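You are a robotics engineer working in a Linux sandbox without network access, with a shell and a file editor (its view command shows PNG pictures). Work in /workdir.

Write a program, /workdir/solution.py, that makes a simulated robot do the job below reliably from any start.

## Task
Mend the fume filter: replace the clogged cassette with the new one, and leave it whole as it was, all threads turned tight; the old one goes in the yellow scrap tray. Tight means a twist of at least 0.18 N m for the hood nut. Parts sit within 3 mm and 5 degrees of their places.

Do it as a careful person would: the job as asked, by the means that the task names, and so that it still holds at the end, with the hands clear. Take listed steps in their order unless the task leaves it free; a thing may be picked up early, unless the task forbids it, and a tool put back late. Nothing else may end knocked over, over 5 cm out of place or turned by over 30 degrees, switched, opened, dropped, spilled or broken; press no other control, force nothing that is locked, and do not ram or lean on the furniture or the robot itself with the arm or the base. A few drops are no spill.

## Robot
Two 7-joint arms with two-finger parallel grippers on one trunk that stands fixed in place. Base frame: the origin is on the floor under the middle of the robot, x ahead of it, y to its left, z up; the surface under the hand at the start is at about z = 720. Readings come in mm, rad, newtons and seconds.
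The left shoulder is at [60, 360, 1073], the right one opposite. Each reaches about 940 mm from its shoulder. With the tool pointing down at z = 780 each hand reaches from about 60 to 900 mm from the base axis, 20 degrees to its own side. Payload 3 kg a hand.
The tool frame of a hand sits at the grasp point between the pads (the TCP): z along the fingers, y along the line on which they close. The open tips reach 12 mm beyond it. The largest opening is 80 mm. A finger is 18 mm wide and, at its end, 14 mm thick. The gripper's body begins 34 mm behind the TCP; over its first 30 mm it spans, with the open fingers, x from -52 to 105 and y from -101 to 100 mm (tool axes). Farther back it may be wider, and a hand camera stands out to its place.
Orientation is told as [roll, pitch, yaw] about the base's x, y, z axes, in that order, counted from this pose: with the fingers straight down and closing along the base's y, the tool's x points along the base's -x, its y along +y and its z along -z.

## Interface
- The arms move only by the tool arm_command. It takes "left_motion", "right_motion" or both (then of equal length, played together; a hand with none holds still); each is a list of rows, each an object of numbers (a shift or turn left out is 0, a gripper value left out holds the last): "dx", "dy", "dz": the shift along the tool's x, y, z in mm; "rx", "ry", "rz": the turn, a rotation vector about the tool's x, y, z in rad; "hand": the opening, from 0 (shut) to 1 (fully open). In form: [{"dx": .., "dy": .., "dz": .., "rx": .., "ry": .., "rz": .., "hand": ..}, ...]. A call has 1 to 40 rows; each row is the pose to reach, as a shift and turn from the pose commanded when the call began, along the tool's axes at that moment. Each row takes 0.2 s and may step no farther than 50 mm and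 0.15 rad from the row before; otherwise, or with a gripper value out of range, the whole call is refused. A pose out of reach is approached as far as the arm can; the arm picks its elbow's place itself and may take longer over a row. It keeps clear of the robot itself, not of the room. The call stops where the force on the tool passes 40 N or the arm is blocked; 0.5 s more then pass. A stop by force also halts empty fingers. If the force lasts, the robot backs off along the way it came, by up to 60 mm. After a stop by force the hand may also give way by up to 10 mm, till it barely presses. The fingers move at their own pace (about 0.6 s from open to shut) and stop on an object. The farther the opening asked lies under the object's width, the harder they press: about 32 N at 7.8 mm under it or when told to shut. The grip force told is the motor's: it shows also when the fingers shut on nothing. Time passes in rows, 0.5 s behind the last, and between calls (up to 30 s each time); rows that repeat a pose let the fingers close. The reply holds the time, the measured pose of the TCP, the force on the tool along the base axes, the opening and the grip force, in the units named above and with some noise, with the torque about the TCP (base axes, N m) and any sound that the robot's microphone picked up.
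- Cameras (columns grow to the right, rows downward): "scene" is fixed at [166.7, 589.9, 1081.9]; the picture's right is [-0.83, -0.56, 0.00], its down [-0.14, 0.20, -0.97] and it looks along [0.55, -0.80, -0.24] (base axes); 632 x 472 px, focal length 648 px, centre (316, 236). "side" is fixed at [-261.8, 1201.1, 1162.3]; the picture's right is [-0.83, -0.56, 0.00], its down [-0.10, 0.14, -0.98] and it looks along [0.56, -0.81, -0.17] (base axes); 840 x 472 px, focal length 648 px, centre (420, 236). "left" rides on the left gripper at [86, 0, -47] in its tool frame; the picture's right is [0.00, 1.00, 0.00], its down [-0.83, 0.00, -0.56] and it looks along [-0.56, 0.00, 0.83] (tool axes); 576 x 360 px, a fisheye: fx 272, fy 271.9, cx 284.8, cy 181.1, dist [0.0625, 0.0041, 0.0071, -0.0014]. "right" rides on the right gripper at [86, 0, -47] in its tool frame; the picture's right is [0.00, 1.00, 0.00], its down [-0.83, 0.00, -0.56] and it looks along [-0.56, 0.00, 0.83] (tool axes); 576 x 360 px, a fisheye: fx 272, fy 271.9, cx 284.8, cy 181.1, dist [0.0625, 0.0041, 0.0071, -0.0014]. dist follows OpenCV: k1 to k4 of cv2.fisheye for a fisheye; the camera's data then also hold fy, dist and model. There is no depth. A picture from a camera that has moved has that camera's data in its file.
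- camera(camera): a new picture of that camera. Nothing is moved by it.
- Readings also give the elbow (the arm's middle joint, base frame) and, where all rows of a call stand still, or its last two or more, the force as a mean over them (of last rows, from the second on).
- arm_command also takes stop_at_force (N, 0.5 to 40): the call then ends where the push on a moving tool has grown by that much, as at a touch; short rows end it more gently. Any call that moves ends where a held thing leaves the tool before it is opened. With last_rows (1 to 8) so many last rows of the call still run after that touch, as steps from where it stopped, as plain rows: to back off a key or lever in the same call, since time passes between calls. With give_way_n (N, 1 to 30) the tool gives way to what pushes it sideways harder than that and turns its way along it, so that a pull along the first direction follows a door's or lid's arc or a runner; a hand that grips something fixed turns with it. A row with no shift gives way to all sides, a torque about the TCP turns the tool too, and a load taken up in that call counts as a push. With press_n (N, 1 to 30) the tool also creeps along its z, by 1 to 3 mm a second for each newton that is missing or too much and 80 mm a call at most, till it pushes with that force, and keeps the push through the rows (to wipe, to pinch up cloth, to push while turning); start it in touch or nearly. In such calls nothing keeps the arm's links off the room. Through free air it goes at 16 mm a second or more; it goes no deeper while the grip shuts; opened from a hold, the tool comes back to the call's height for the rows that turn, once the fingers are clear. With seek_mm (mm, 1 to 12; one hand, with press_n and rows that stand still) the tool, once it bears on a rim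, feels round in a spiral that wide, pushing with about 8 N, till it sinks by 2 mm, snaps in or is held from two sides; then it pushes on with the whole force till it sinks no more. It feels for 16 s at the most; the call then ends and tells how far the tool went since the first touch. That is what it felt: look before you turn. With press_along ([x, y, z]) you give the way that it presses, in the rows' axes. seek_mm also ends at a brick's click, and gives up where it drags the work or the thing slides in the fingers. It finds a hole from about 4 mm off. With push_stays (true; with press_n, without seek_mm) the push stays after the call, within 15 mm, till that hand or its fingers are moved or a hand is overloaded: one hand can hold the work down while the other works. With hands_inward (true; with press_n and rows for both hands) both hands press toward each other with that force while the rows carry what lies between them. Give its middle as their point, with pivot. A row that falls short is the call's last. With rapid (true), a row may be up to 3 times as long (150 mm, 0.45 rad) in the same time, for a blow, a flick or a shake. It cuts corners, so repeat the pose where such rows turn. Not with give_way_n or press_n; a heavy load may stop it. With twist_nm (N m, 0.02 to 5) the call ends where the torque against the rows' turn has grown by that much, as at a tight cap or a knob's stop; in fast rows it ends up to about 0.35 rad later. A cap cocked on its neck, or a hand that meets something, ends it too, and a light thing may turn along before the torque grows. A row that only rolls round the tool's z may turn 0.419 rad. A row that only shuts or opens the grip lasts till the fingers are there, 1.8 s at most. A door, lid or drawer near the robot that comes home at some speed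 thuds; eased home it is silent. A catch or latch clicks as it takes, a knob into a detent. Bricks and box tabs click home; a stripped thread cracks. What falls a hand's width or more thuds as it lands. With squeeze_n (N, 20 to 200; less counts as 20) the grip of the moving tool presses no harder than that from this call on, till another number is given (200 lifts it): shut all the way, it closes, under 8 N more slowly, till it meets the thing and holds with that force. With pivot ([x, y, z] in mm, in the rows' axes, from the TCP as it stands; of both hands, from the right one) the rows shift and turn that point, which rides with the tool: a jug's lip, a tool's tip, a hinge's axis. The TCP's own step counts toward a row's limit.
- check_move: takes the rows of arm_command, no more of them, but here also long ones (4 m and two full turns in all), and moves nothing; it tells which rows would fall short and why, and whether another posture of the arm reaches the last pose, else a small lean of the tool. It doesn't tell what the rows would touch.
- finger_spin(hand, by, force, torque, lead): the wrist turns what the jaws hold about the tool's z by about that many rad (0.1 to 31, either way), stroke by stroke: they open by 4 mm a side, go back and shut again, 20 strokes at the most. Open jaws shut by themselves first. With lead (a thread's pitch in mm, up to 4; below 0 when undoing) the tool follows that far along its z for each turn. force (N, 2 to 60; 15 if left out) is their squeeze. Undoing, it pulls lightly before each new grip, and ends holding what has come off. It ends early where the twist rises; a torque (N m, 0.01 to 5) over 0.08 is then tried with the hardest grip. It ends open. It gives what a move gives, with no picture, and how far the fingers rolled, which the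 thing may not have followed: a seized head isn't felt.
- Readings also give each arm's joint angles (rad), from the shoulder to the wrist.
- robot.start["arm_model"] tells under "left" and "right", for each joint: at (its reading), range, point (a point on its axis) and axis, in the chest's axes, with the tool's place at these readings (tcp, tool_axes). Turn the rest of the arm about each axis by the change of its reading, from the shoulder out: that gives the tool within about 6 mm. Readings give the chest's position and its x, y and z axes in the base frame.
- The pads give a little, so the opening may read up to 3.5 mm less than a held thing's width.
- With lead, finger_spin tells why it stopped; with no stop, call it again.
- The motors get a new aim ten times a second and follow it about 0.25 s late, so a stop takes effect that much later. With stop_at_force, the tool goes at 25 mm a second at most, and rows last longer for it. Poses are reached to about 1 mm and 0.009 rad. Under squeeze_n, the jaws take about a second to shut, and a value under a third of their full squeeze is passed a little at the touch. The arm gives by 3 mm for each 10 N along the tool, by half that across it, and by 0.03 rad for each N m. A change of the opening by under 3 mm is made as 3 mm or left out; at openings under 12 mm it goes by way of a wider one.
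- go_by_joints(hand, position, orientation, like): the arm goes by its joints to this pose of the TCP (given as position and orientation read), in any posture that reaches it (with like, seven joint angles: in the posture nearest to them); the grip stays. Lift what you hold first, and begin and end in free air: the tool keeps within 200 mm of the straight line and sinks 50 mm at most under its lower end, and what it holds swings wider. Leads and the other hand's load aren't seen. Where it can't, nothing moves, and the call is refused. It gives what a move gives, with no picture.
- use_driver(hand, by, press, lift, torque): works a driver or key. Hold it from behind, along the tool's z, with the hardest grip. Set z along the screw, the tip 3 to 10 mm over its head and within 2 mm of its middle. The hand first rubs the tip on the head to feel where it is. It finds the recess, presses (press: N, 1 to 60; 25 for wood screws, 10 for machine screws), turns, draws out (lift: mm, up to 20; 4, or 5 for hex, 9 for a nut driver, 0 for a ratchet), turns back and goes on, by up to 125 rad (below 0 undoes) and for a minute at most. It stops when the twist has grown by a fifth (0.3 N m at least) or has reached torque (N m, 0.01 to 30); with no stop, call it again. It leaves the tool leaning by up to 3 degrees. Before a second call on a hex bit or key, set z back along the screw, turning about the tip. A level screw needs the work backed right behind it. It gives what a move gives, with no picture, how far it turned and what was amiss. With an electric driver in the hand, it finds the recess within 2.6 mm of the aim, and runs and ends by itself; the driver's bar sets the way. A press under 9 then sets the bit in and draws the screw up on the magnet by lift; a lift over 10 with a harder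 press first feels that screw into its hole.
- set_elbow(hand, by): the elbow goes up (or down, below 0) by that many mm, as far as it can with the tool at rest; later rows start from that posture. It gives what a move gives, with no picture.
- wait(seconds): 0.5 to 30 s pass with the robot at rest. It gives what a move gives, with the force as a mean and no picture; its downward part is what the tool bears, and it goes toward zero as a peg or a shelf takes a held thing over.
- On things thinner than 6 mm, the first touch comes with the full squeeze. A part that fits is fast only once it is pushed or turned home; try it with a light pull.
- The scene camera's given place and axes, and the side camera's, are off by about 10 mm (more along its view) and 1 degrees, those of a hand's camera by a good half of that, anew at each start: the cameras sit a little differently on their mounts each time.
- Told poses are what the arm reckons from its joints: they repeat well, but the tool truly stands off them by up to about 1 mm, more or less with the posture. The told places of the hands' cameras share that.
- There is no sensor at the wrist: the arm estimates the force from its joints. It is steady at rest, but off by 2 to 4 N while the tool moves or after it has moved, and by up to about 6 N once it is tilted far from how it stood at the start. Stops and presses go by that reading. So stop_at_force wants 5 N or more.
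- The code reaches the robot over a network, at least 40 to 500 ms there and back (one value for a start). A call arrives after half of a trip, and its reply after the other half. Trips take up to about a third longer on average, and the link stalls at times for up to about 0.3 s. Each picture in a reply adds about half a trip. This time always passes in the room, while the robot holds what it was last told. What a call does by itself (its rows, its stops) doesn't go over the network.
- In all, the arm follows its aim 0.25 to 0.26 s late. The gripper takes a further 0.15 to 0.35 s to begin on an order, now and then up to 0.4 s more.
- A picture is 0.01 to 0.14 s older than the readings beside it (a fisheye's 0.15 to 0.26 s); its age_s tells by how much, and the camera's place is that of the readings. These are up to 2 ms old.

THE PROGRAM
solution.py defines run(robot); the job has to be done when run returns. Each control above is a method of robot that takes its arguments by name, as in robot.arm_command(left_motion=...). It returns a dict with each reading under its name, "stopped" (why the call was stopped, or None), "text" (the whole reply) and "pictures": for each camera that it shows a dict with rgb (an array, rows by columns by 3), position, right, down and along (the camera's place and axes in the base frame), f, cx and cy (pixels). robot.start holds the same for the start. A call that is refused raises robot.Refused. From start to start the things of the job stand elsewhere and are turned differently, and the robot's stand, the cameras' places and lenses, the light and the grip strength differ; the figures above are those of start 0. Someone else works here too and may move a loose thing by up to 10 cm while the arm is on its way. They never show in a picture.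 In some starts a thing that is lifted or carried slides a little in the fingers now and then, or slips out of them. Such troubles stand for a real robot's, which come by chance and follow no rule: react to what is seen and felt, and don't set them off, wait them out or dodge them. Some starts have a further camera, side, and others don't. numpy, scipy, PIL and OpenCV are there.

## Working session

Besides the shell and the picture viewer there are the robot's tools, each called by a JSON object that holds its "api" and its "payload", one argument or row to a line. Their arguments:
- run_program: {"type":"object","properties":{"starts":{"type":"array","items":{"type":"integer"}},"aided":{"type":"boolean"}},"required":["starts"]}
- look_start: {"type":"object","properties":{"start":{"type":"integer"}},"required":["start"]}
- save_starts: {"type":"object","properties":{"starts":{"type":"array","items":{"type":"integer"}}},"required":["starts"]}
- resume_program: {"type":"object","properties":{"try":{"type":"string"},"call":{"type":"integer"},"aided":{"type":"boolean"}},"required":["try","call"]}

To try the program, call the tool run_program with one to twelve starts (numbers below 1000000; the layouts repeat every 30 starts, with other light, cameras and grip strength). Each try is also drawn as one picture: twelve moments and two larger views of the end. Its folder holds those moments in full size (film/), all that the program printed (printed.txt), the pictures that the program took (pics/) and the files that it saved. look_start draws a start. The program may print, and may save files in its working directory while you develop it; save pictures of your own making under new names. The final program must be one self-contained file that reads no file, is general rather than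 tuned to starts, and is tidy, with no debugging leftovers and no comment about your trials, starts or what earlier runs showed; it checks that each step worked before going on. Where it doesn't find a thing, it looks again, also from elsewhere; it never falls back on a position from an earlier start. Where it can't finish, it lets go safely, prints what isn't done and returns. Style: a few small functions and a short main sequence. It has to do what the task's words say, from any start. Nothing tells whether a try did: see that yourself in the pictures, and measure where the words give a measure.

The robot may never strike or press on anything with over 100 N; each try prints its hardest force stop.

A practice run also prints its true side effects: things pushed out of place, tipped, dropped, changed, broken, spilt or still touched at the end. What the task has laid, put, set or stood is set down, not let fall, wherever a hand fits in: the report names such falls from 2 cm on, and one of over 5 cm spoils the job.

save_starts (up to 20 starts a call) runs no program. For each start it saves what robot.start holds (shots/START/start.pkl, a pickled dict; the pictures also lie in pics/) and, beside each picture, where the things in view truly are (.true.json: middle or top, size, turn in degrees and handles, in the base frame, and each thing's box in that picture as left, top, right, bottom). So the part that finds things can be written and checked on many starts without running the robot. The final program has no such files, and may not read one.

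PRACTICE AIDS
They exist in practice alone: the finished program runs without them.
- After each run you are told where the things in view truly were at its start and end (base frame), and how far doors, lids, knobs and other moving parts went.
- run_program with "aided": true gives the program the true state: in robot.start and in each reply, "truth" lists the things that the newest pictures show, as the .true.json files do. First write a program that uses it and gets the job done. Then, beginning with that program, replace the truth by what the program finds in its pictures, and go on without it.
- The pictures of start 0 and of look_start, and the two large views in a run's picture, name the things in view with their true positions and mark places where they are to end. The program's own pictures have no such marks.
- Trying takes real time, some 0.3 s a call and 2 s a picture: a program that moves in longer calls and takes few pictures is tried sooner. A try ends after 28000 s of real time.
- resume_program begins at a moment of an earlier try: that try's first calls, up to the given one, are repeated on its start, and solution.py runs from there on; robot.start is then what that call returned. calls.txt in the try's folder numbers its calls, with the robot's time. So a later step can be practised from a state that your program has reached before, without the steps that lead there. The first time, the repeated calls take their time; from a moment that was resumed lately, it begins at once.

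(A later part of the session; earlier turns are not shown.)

View /workdir/v/a.png

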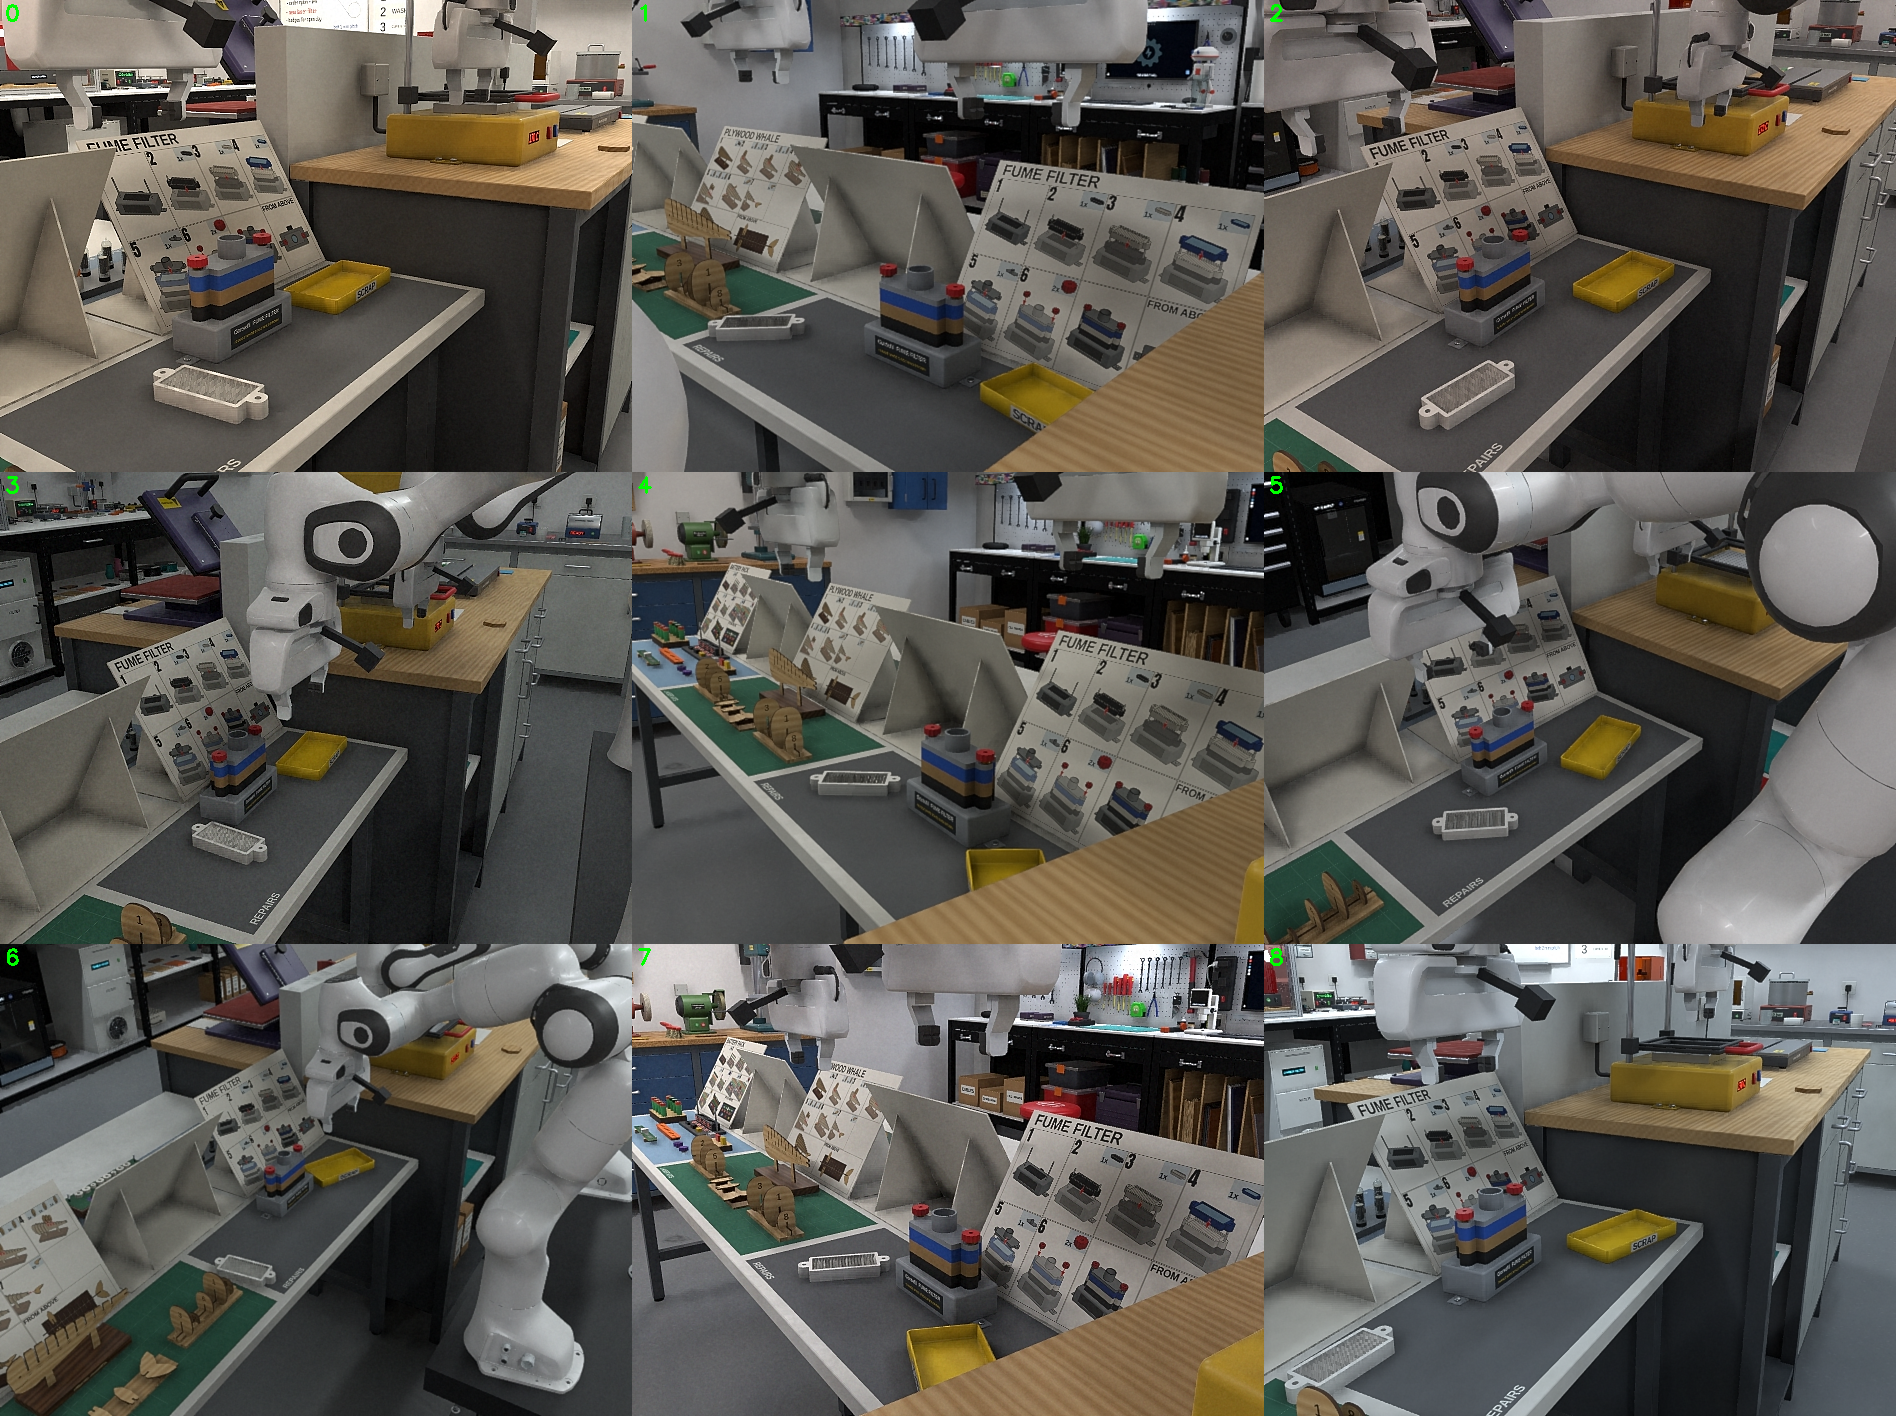

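View /workdir/v/b.png

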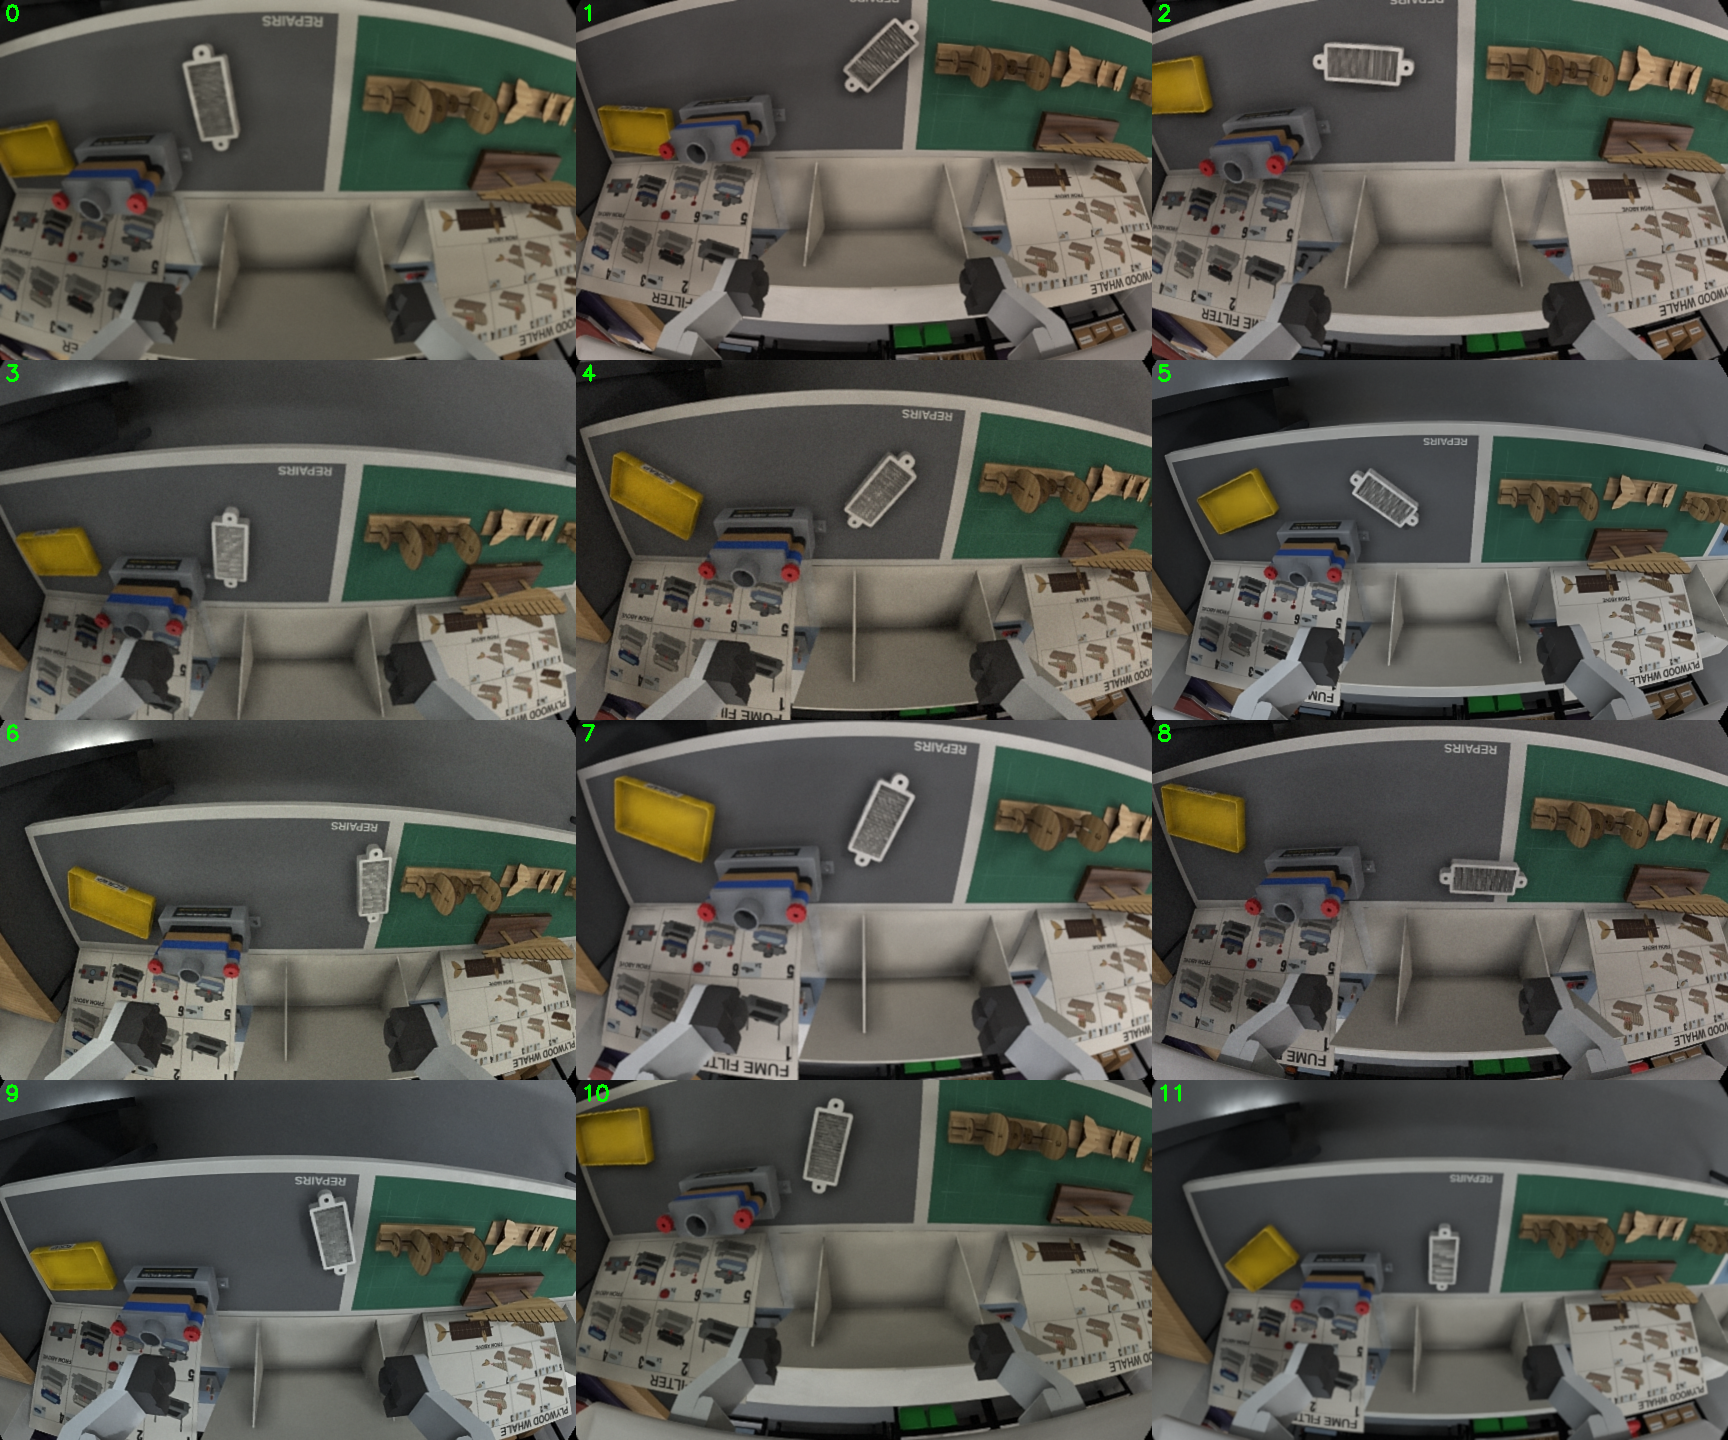

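View /workdir/v/c.png

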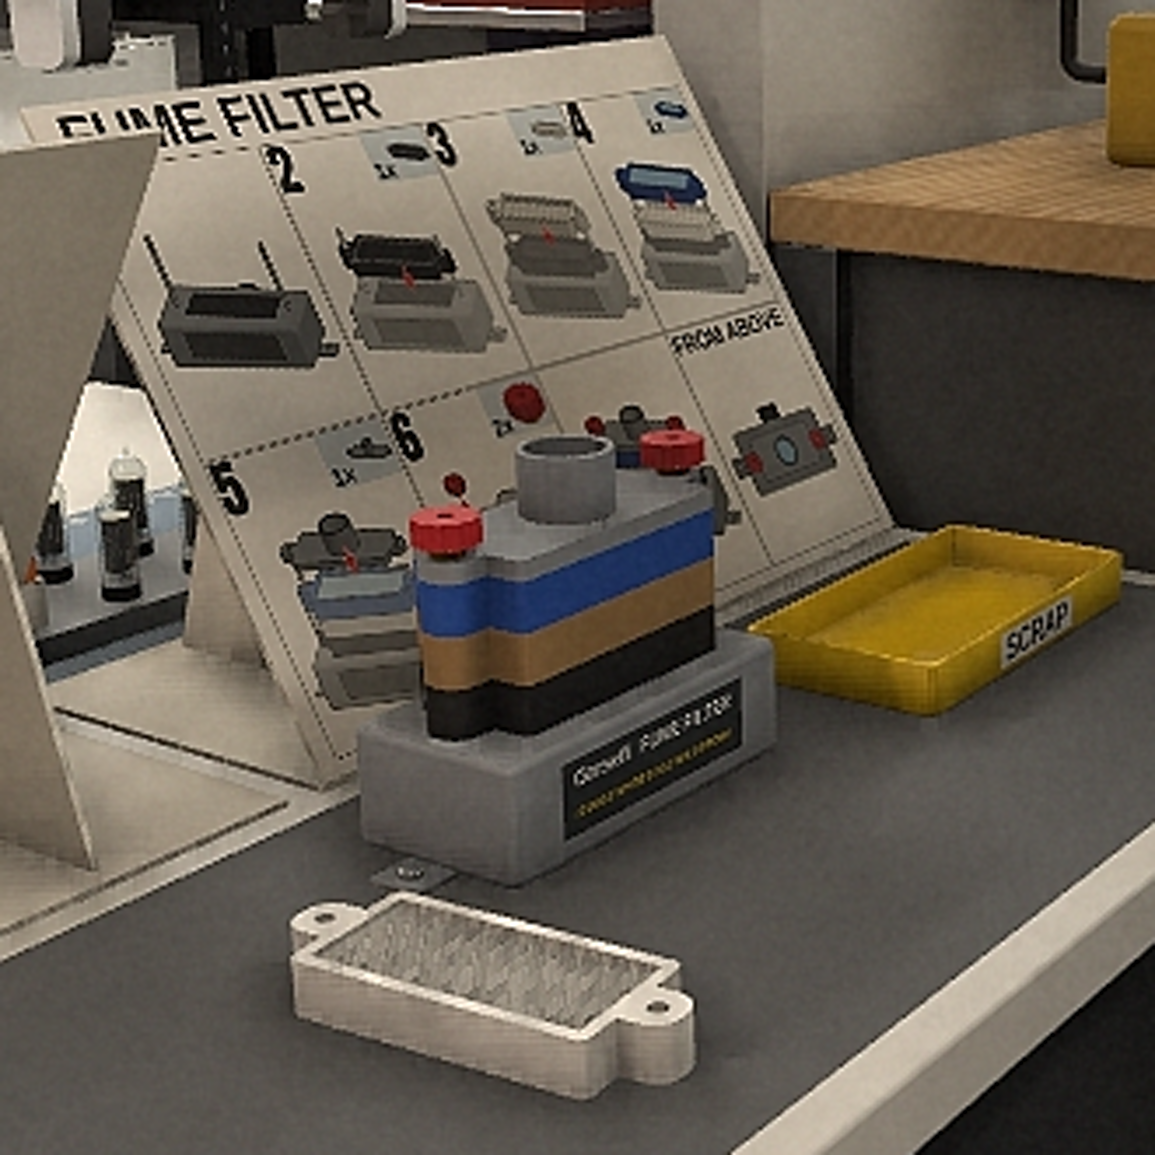

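```bash
cd /workdir; mkdir -p dev; cat > dev/lib0.py <<'E'
import numpy as np, cv2, pickle
from scipy.spatial.transform import Rotation as Rot
R0=np.diag([-1.,1,-1])
def ori(yaw=0,tilt=0,lean=0):
    return Rot.from_euler('z',yaw,degrees=True).as_matrix()@Rot.from_euler('xy',[lean,tilt],degrees=True).as_matrix()@R0
class Arm:
    def __init__(s,robot,side,st):
        s.r=robot; s.side=side; s.st=st
    def upd(s,r,show=False):
        s.st.update(r)
        if show: print(r['text'])
        return r
    @property
    def p(s): return np.array(s.st[s.side+'_position'],float)
    @property
    def R(s): return Rot.from_euler('xyz',s.st[s.side+'_orientation']).as_matrix()@R0
    def brief(s,tag=''):
        g=lambda k:s.st[s.side+'_'+k]
        print(tag,s.side,'t',s.st['time_s'],g('position'),g('orientation'),'F',g('wrist_force'),'M',g('moment'),'w',g('grip_width'),g('grasp_force'),'stop',s.st.get('stopped'))
    def rows(s,p,R,step=30,astep=0.12,hand=None):
        d=s.R.T@(np.array(p,float)-s.p); w=Rot.from_matrix(s.R.T@R).as_rotvec()
        n=int(max(1,np.ceil(np.linalg.norm(d)/step),np.ceil(np.linalg.norm(w)/astep))); n=min(n,40)
        rows=[dict(zip(('dx','dy','dz','rx','ry','rz'),map(float,np.r_[d,w]*(i+1)/n))) for i in range(n)]
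        if hand is not None:
            for r in rows: r['hand']=hand
        return rows
    def cmd(s,rows,**k): return s.upd(s.r.arm_command(**{s.side+'_motion':rows},**k))
    def go(s,p,R=None,step=30,hand=None,fine=0,tag='go',**k):
        R=s.R if R is None else R
        r=s.cmd(s.rows(p,R,step,hand=hand),**k); s.brief(tag)
        for i in range(fine):
            r=s.cmd(s.rows(p,R,step)); s.brief(' fine')
        return r
    def grip(s,w,**k):
        r=s.cmd([{'hand':w/80}]*2,**k); s.brief('grip'); return r
    def pic(s,cam=None):
        r=s.upd(s.r.camera(camera=cam or s.side)); return r['pictures'][cam or s.side]
def truth(st,name): return [t for t in st['truth'] if t['name']==name and 'centre' in t]
E
cat > dev/e1.py <<'E'
def run(robot):
    st=dict(robot.start); L=Arm(robot,'left',st); Rr=Arm(robot,'right',st)
    c=np.array(truth(st,'clogged cassette')[0]['centre']); print(c)
    x,y=c[:2]
    L.go([x-40,y,980],ori(0),fine=2); L.pic(); print(st['text']); print(st.keys())
    L.go([x,y+20,940],ori(-90),fine=2); L.pic()
    L.go([x,y+66,900],ori(-90),fine=1); L.pic()
    L.go([x,y+66,880],ori(0),fine=1,hand=0.6); L.pic()
    L.go([x,y+66,853],ori(0),fine=1); L.pic(); L.pic('scene')
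    r=robot.finger_spin(hand='left',by=-31,force=25,lead=-1.0); L.upd(r,True)
    L.pic(); L.pic('scene')
    print(truth(st,'hood nut'))
E
cat dev/lib0.py dev/e1.py > solution.py
```

```text
(no output)
```

{"api": "run_program", "payload": {
  "starts": [1],
  "aided": true
}}

```text
start 1: the program ran to its end; ended at 99 s after 21 calls; force stops 0; side effects: none; picture: runs/003_start1/film.png
truly, at the start (base frame, mm): carbon cassette middle [675.0, 20.0, 780.0], turned -90.0 degrees; new cassette middle [573.0, 292.0, 730.0], turned 136.0 degrees; fleece cassette middle [675.0, 20.0, 820.0], turned -90.0 degrees; inlet hood middle [675.0, 20.0, 847.0], turned -90.0 degrees; hood nut middle [675.0, 86.0, 845.0], turned -90.0 degrees; hood nut middle [675.0, -46.0, 845.0], turned -90.0 degrees; clogged cassette middle [675.0, 20.0, 800.0], turned -90.0 degrees; yellow scrap tray top [680.0, -214.0, 724.0], turned -99.0 degrees; whale rib middle [575.0, 444.0, 770.0], turned -90.0 degrees; whale rib middle [574.0, 408.0, 750.0], turned -90.0 degrees; leaflet middle [861.0, 300.0, 853.0], turned 90.0 degrees; whale rib middle [575.0, 480.0, 757.0], turned -90.0 degrees; yellow scrap tray middle [680.0, -214.0, 732.0], turned -99.0 degrees; vacuum former sheet frame middle [605.0, -680.0, 1023.0], slid to 190.0 (shut 0.0, open 190.0)
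truly, at the end (base frame, mm): carbon cassette middle [675.0, 20.0, 780.0], turned -90.0 degrees; new cassette middle [573.0, 292.0, 730.0], turned 136.0 degrees; fleece cassette middle [675.0, 20.0, 820.0], turned -90.0 degrees; inlet hood middle [675.0, 20.0, 847.0], turned -90.0 degrees; hood nut middle [675.0, 86.0, 848.0], turned 11.0 degrees; hood nut middle [675.0, -46.0, 845.0], turned -90.0 degrees; clogged cassette middle [675.0, 20.0, 800.0], turned -90.0 degrees; yellow scrap tray top [680.0, -214.0, 724.0], turned -99.0 degrees; leaflet middle [859.0, -145.0, 853.0], turned -90.0 degrees; leaflet middle [861.0, 300.0, 853.0], turned 90.0 degrees; yellow scrap tray middle [680.0, -214.0, 732.0], turned -99.0 degrees; whale rib middle [574.0, 408.0, 750.0], turned -90.0 degrees; digit tube middle [999.0, -20.0, 759.0], turned 105.0 degrees; digit tube middle [999.0, -70.0, 759.0], turned 100.0 degrees; whale rib middle [575.0, 444.0, 770.0], turned -90.0 degrees; tube holder middle [1025.0, -45.0, 727.0], turned 90.0 degrees
truly, parts that move: vacuum former sheet frame slides from 0 (shut) to 190 (open) mm: 190 at the start, 190 to 190 on the way, 190 at the end
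_elbow', 'right_position', 'right_orientation', 'right_wrist_force', 'right_moment', 'right_grip_width', 'right_grasp_force', 'right_joint angles', 'right_elbow', 'chest position', 'chest axes', 'truth', 'pictures', 'arm_model', "left joints allow a turn about the tool's z of", 'taken'])
go left t 9.2 [675.5, 40.6, 940.2] [0.0, 0.002, -1.578] F [-1.3, 0.0, 0.4] M [-0.06, -0.1, 0.07] w 80.1 0.1 stop None
 fine left t 10.3 [674.7, 39.4, 939.7] [0.0, 0.002, -1.564] F [-1.3, 0.2, -0.5] M [-0.05, -0.08, 0.11] w 80.1 0.1 stop None
 fine left t 11.4 [675.6, 40.2, 939.7] [0.0, 0.002, -1.564] F [-1.7, 0.4, -0.6] M [-0.02, -0.17, 0.05] w 80.1 0.0 stop None
go left t 13.4 [674.6, 85.5, 900.3] [0.0, -0.011, -1.574] F [-1.0, 0.1, -0.3] M [-0.04, -0.16, -0.16] w 80.1 0.0 stop None
 fine left t 14.5 [675.4, 86.2, 899.4] [0.0, 0.003, -1.574] F [-1.7, -0.6, -0.6] M [0.0, -0.17, -0.01] w 80.1 0.0 stop None
go left t 18.9 [674.7, 85.8, 879.7] [-0.002, 0.0, 0.002] F [-0.5, 0.0, 0.2] M [-0.1, -0.08, 0.13] w 48.1 0.0 stop None
 fine left t 20.1 [674.4, 85.9, 880.6] [-0.002, 0.002, 0.002] F [-0.5, -0.3, -0.2] M [-0.08, -0.07, 0.1] w 48.1 0.0 stop None
go left t 21.8 [675.6, 85.7, 852.5] [0.003, -0.004, -0.003] F [-0.2, -0.2, -0.4] M [-0.09, -0.02, -0.13] w 48.1 0.0 stop None
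 fine left t 22.9 [674.5, 86.6, 853.5] [0.002, -0.002, -0.003] F [-1.0, -0.2, -0.8] M [-0.05, -0.17, -0.14] w 48.1 0.1 stop None
time_s: 97.7
left_position: [675.2, 85.8, 856.6]
left_orientation: [-0.001, 0.01, 1.754]
left_wrist_force: [-1.0, 0.0, -1.4]
left_mean force: [-1.06, 0.02, -1.3]
left_moment: [-0.01, -0.2, -0.22]
left_grip_width: 39.0
left_grasp_force: 0.0
left_joint angles: [0.644, 0.658, -0.257, 1.716, 0.23, 0.789, 2.032]
left_elbow: [277.8, 223.0, 1274.1]
right_position: [492.2, -272.1, 1109.9]
right_orientation: [-0.002, 0.002, -0.007]
right_wrist_force: [-0.8, -0.7, 1.2]
right_mean force: [-0.86, -0.61, 1.24]
right_moment: [0.1, -0.11, -0.01]
right_grip_width: 80.1
right_grasp_force: 0.1
right_joint angles: [0.106, -0.353, 0.086, 2.34, 0.031, 1.154, 0.182]
right_elbow: [28.0, -356.1, 1398.1]
chest position: [0.0, 0.1, 1073.0]
chest axes: [[1.0, 0.0, 0.0], [0.0, 1.0, 0.0], [0.0, 0.0, 1.0]]
fingers rolled: -14.329
strokes: 7
[{'name': 'hood nut', 'centre': [675.0, 86.0, 848.0], 'size': [26.0, 26.0, 15.0], 'yaw': 11.0, 'tilt': 0, 'foot_top_z': [840.0, 855.0]}, {'name': 'hood nut', 'centre': [675.0, -46.0, 845.0], 'size': [26.0, 26.0, 15.0], 'yaw': -90.0, 'tilt': 0, 'foot_top_z': [838.0, 853.0]}]
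```

```bash
cd /workdir; ls -R runs/003_start1; cat runs/003_start1/printed.txt | head -40; cat runs/003_start1/calls.txt | cut -c1-200
```

```text
runs/003_start1:
calls.txt
film
film.png
pics
printed.txt
solution.py

runs/003_start1/film:
00_0s.png
01_5s.png
02_5s.png
03_11s.png
04_19s.png
05_19s.png
06_24s.png
07_24s.png
08_98s.png
09_99s.png
10_99s.png
11_99s.png

runs/003_start1/pics:
000_left.json
000_left.png
000_right.json
000_right.png
000_scene.json
000_scene.png
000_side.json
000_side.png
004_left.json
004_left.png
010_left.json
010_left.png
013_left.json
013_left.png
017_left.json
017_left.png
020_left.json
020_left.png
021_scene.json
021_scene.png
024_left.json
024_left.png
025_scene.json
025_scene.png
[675.  20. 800.]
go left t 2.8 [635.0, 19.6, 980.3] [0.002, 0.0, 0.0] F [-2.9, 0.9, 0.7] M [-0.04, -0.42, -0.07] w 80.1 0.1 stop None
 fine left t 3.8 [635.0, 20.1, 980.0] [0.0, 0.0, 0.0] F [-2.5, 0.6, 0.5] M [-0.06, -0.37, -0.07] w 80.1 0.1 stop None
 fine left t 4.9 [635.0, 20.0, 979.9] [0.0, 0.0, 0.0] F [-2.4, 0.7, 0.5] M [-0.07, -0.37, -0.08] w 80.1 0.0 stop None
taken
dict_keys(['stopped', 'text', 'time_s', 'left_position', 'left_orientation', 'left_wrist_force', 'left_moment', 'left_grip_width', 'left_grasp_force', 'left_joint angles', 'left_elbow', 'right_position', 'right_orientation', 'right_wrist_force', 'right_moment', 'right_grip_width', 'right_grasp_force', 'right_joint angles', 'right_elbow', 'chest position', 'chest axes', 'truth', 'pictures', 'arm_model', "left joints allow a turn about the tool's z of", 'taken'])
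go left t 9.2 [675.5, 40.6, 940.2] [0.0, 0.002, -1.578] F [-1.3, 0.0, 0.4] M [-0.06, -0.1, 0.07] w 80.1 0.1 stop None
 fine left t 10.3 [674.7, 39.4, 939.7] [0.0, 0.002, -1.564] F [-1.3, 0.2, -0.5] M [-0.05, -0.08, 0.11] w 80.1 0.1 stop None
 fine left t 11.4 [675.6, 40.2, 939.7] [0.0, 0.002, -1.564] F [-1.7, 0.4, -0.6] M [-0.02, -0.17, 0.05] w 80.1 0.0 stop None
go left t 13.4 [674.6, 85.5, 900.3] [0.0, -0.011, -1.574] F [-1.0, 0.1, -0.3] M [-0.04, -0.16, -0.16] w 80.1 0.0 stop None
 fine left t 14.5 [675.4, 86.2, 899.4] [0.0, 0.003, -1.574] F [-1.7, -0.6, -0.6] M [0.0, -0.17, -0.01] w 80.1 0.0 stop None
go left t 18.9 [674.7, 85.8, 879.7] [-0.002, 0.0, 0.002] F [-0.5, 0.0, 0.2] M [-0.1, -0.08, 0.13] w 48.1 0.0 stop None
 fine left t 20.1 [674.4, 85.9, 880.6] [-0.002, 0.002, 0.002] F [-0.5, -0.3, -0.2] M [-0.08, -0.07, 0.1] w 48.1 0.0 stop None
go left t 21.8 [675.6, 85.7, 852.5] [0.003, -0.004, -0.003] F [-0.2, -0.2, -0.4] M [-0.09, -0.02, -0.13] w 48.1 0.0 stop None
 fine left t 22.9 [674.5, 86.6, 853.5] [0.002, -0.002, -0.003] F [-1.0, -0.2, -0.8] M [-0.05, -0.17, -0.14] w 48.1 0.1 stop None
time_s: 97.7
left_position: [675.2, 85.8, 856.6]
left_orientation: [-0.001, 0.01, 1.754]
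left_wrist_force: [-1.0, 0.0, -1.4]
left_mean force: [-1.06, 0.02, -1.3]
left_moment: [-0.01, -0.2, -0.22]
left_grip_width: 39.0
left_grasp_force: 0.0
left_joint angles: [0.644, 0.658, -0.257, 1.716, 0.23, 0.789, 2.032]
left_elbow: [277.8, 223.0, 1274.1]
right_position: [492.2, -272.1, 1109.9]
right_orientation: [-0.002, 0.002, -0.007]
right_wrist_force: [-0.8, -0.7, 1.2]
right_mean force: [-0.86, -0.61, 1.24]
right_moment: [0.1, -0.11, -0.01]
right_grip_width: 80.1
right_grasp_force: 0.1
right_joint angles: [0.106, -0.353, 0.086, 2.34, 0.031, 1.154, 0.182]
right_elbow: [28.0, -356.1, 1398.1]
chest position: [0.0, 0.1, 1073.0]
chest axes: [[1.0, 0.0, 0.0], [0.0, 1.0, 0.0], [0.0, 0.0, 1.0]]
fingers rolled: -14.329
strokes: 7
[{'name': 'hood nut', 'centre': [675.0, 86.0, 848.0], 'size': [26.0, 26.0, 15.0], 'yaw': 11.0, 'tilt': 0, 'foot_top_z': [840.0, 855.0]}, {'name': 'hood nut', 'centre': [675.0, -46.0, 845.0], 'size': [26.0, 26.0, 15.0], 'yaw': -90.0, 'tilt': 0, 'foot_top_z': [838.0, 853.0]}]
1 2.8 s arm_command
2 3.8 s arm_command
3 4.9 s arm_command
4 5.3 s camera
5 9.2 s arm_command
6 10.3 s arm_command
7 11.4 s arm_command
8 11.8 s camera
9 13.4 s arm_command
10 14.5 s arm_command
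11 14.9 s camera
12 18.9 s arm_command
13 20.1 s arm_command
14 20.5 s camera
15 21.8 s arm_command
16 22.9 s arm_command
17 23.3 s camera
18 24.0 s camera
19 97.7 s finger_spin
20 98.1 s camera
21 98.7 s camera
```

View /workdir/runs/003_start1/film.png

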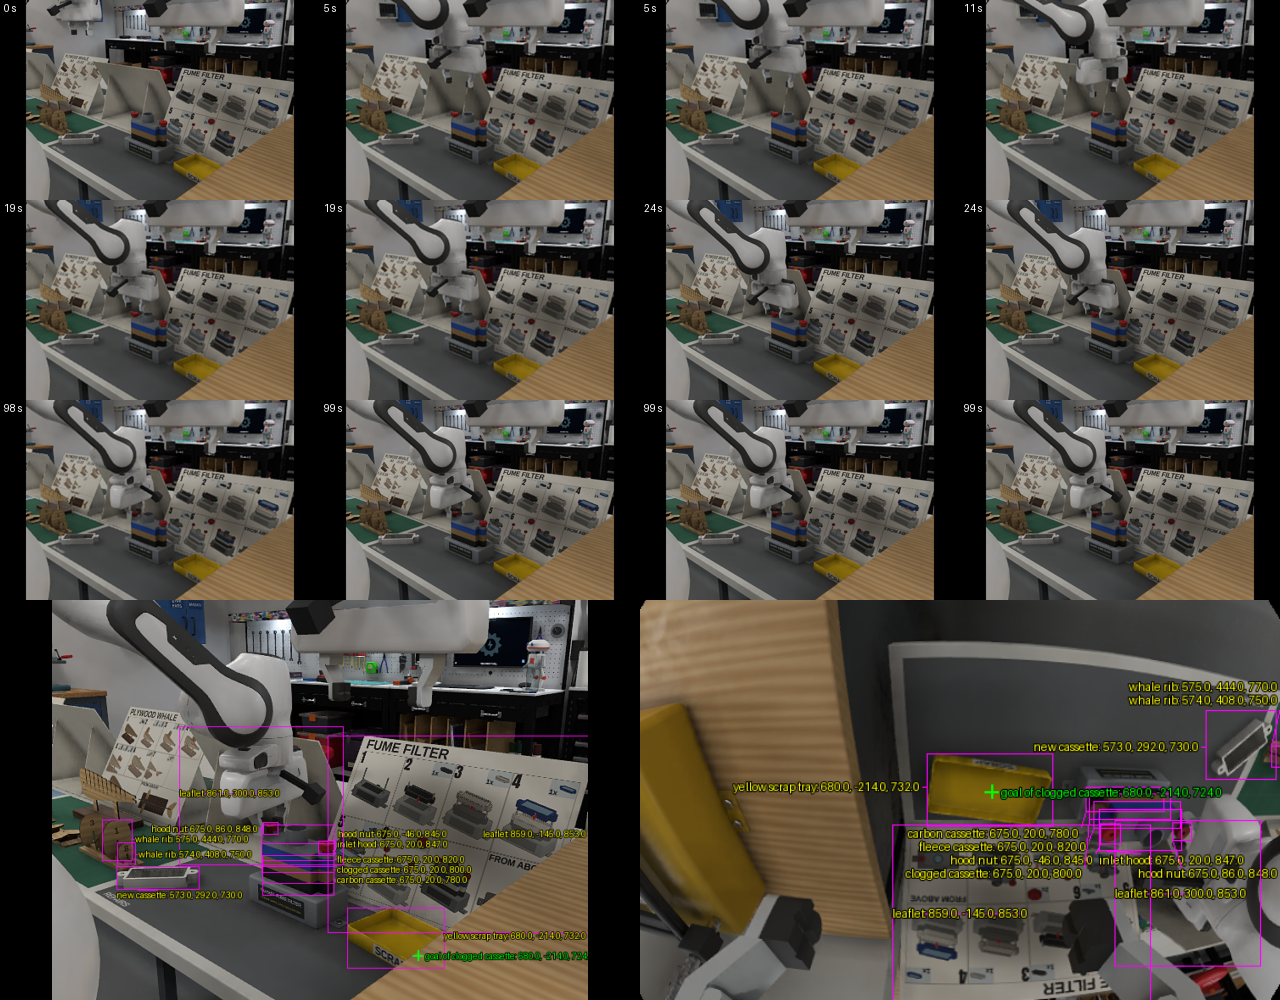

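```bash
cd /workdir; cat > m.py <<'E'
import sys,cv2,numpy as np,glob
# m.py out ncols scale files...
out,nc,sc=sys.argv[1],int(sys.argv[2]),float(sys.argv[3])
ims=[]
for f in sys.argv[4:]:
    im=cv2.resize(cv2.imread(f),None,fx=sc,fy=sc,interpolation=cv2.INTER_CUBIC if sc>1 else cv2.INTER_AREA)
    cv2.putText(im,f.split('/')[-1][:-4],(5,16),0,0.5,(0,255,0),1); ims.append(im)
h=max(i.shape[0] for i in ims); w=max(i.shape[1] for i in ims)
ims=[cv2.copyMakeBorder(i,0,h-i.shape[0],0,w-i.shape[1],0) for i in ims]
while len(ims)%nc: ims.append(ims[0]*0)
cv2.imwrite(out,np.vstack([np.hstack(ims[i:i+nc]) for i in range(0,len(ims),nc)]))
E
python3 m.py v/a.png 2 1.5 runs/003_start1/pics/0{04,10,13,17,20,24}_left.png; cat runs/003_start1/pics/004_left.json
```

```text
{"position": [549.0, 20.8, 1026.9], "right": [0.0001, 1.0, -0.0011], "down": [0.827, 0.0005, 0.5622], "along": [0.5622, -0.001, -0.827], "f": 272.0, "cx": 284.8, "cy": 181.1, "fy": 271.9, "dist": [0.0625, 0.0041, 0.0071, -0.0014], "model": "fisheye", "age_s": 0.189}
```

View /workdir/v/a.png

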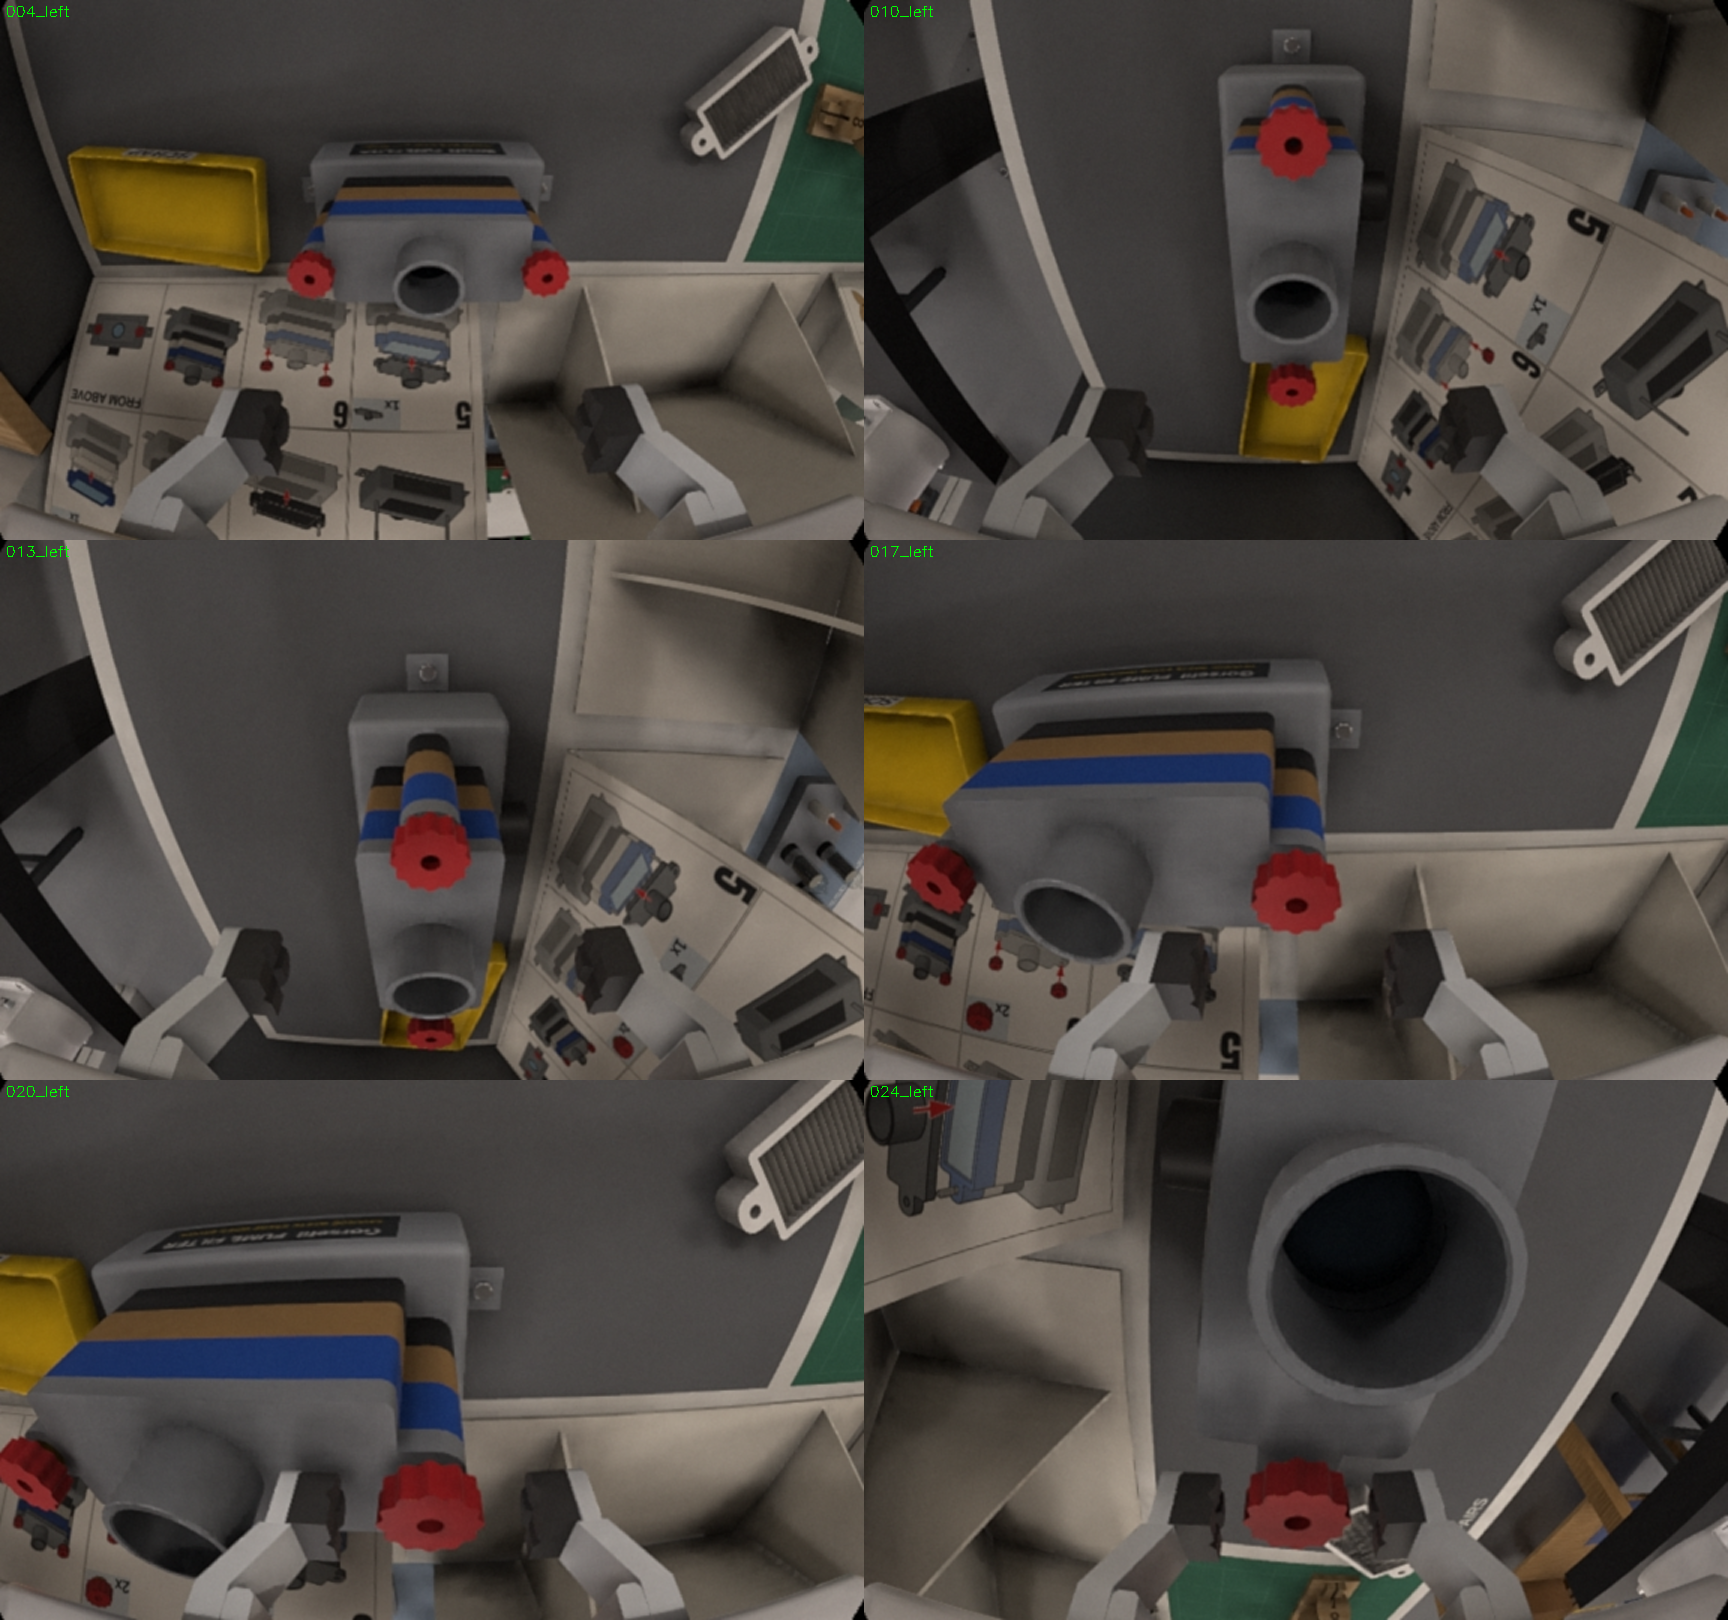

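```bash
cd /workdir; cat > dev/e2.py <<'E'
def extra(r): print({k:v for k,v in r.items() if not k.startswith(('left_','right_','chest')) and k not in('text','truth','pictures')})
def unscrew(robot,A):
    for i in range(5):
        r=A.upd(robot.finger_spin(hand=A.side,by=-31,force=25,lead=-1.0)); extra(r); A.brief('spin'); print(r['text'].split('chest axes')[1][50:])
        A.pic(); print([(t['centre'],t['yaw'],t['tilt']) for t in truth(A.st,'hood nut')])
        if A.st[A.side+'_grasp_force']>3: break
def put(A,p,R,w):
    A.go([p[0],p[1],p[2]+15],R)
    A.go([p[0],p[1],p[2]-6],R,stop_at_force=6,step=3); A.grip(w); A.go(A.p+[0,0,50],R); A.pic()
def run(robot):
    st=dict(robot.start); L=Arm(robot,'left',st); Rr=Arm(robot,'right',st)
    x,y=675,20
    unscrew(robot,L)
    L.go(L.p+[0,0,25]); L.pic(); L.go(L.p,ori(0)); L.pic(); L.pic('scene')
    L.go([x-100,y+100,890],ori(0)); L.pic()
    put(L,[x-100,y+130,735],ori(0),48)
    L.go([x-100,y+100,890],ori(0))
    L.go([x,y-66,890],ori(0)); L.pic(); L.go([x,y-66,853],ori(0),fine=1)
    unscrew(robot,L)
    L.go(L.p+[0,0,35]); L.go(L.p,ori(0)); L.go([x-100,y+100,890],ori(0)); L.pic()
    put(L,[x-150,y+130,735],ori(0),48)
    L.go([x-100,y+100,900],ori(0),hand=1); L.go([x,y,900],ori(-90),fine=1); L.pic()
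    print(st['truth'])
E
cat dev/lib0.py dev/e2.py > solution.py
```

```text
(no output)
```

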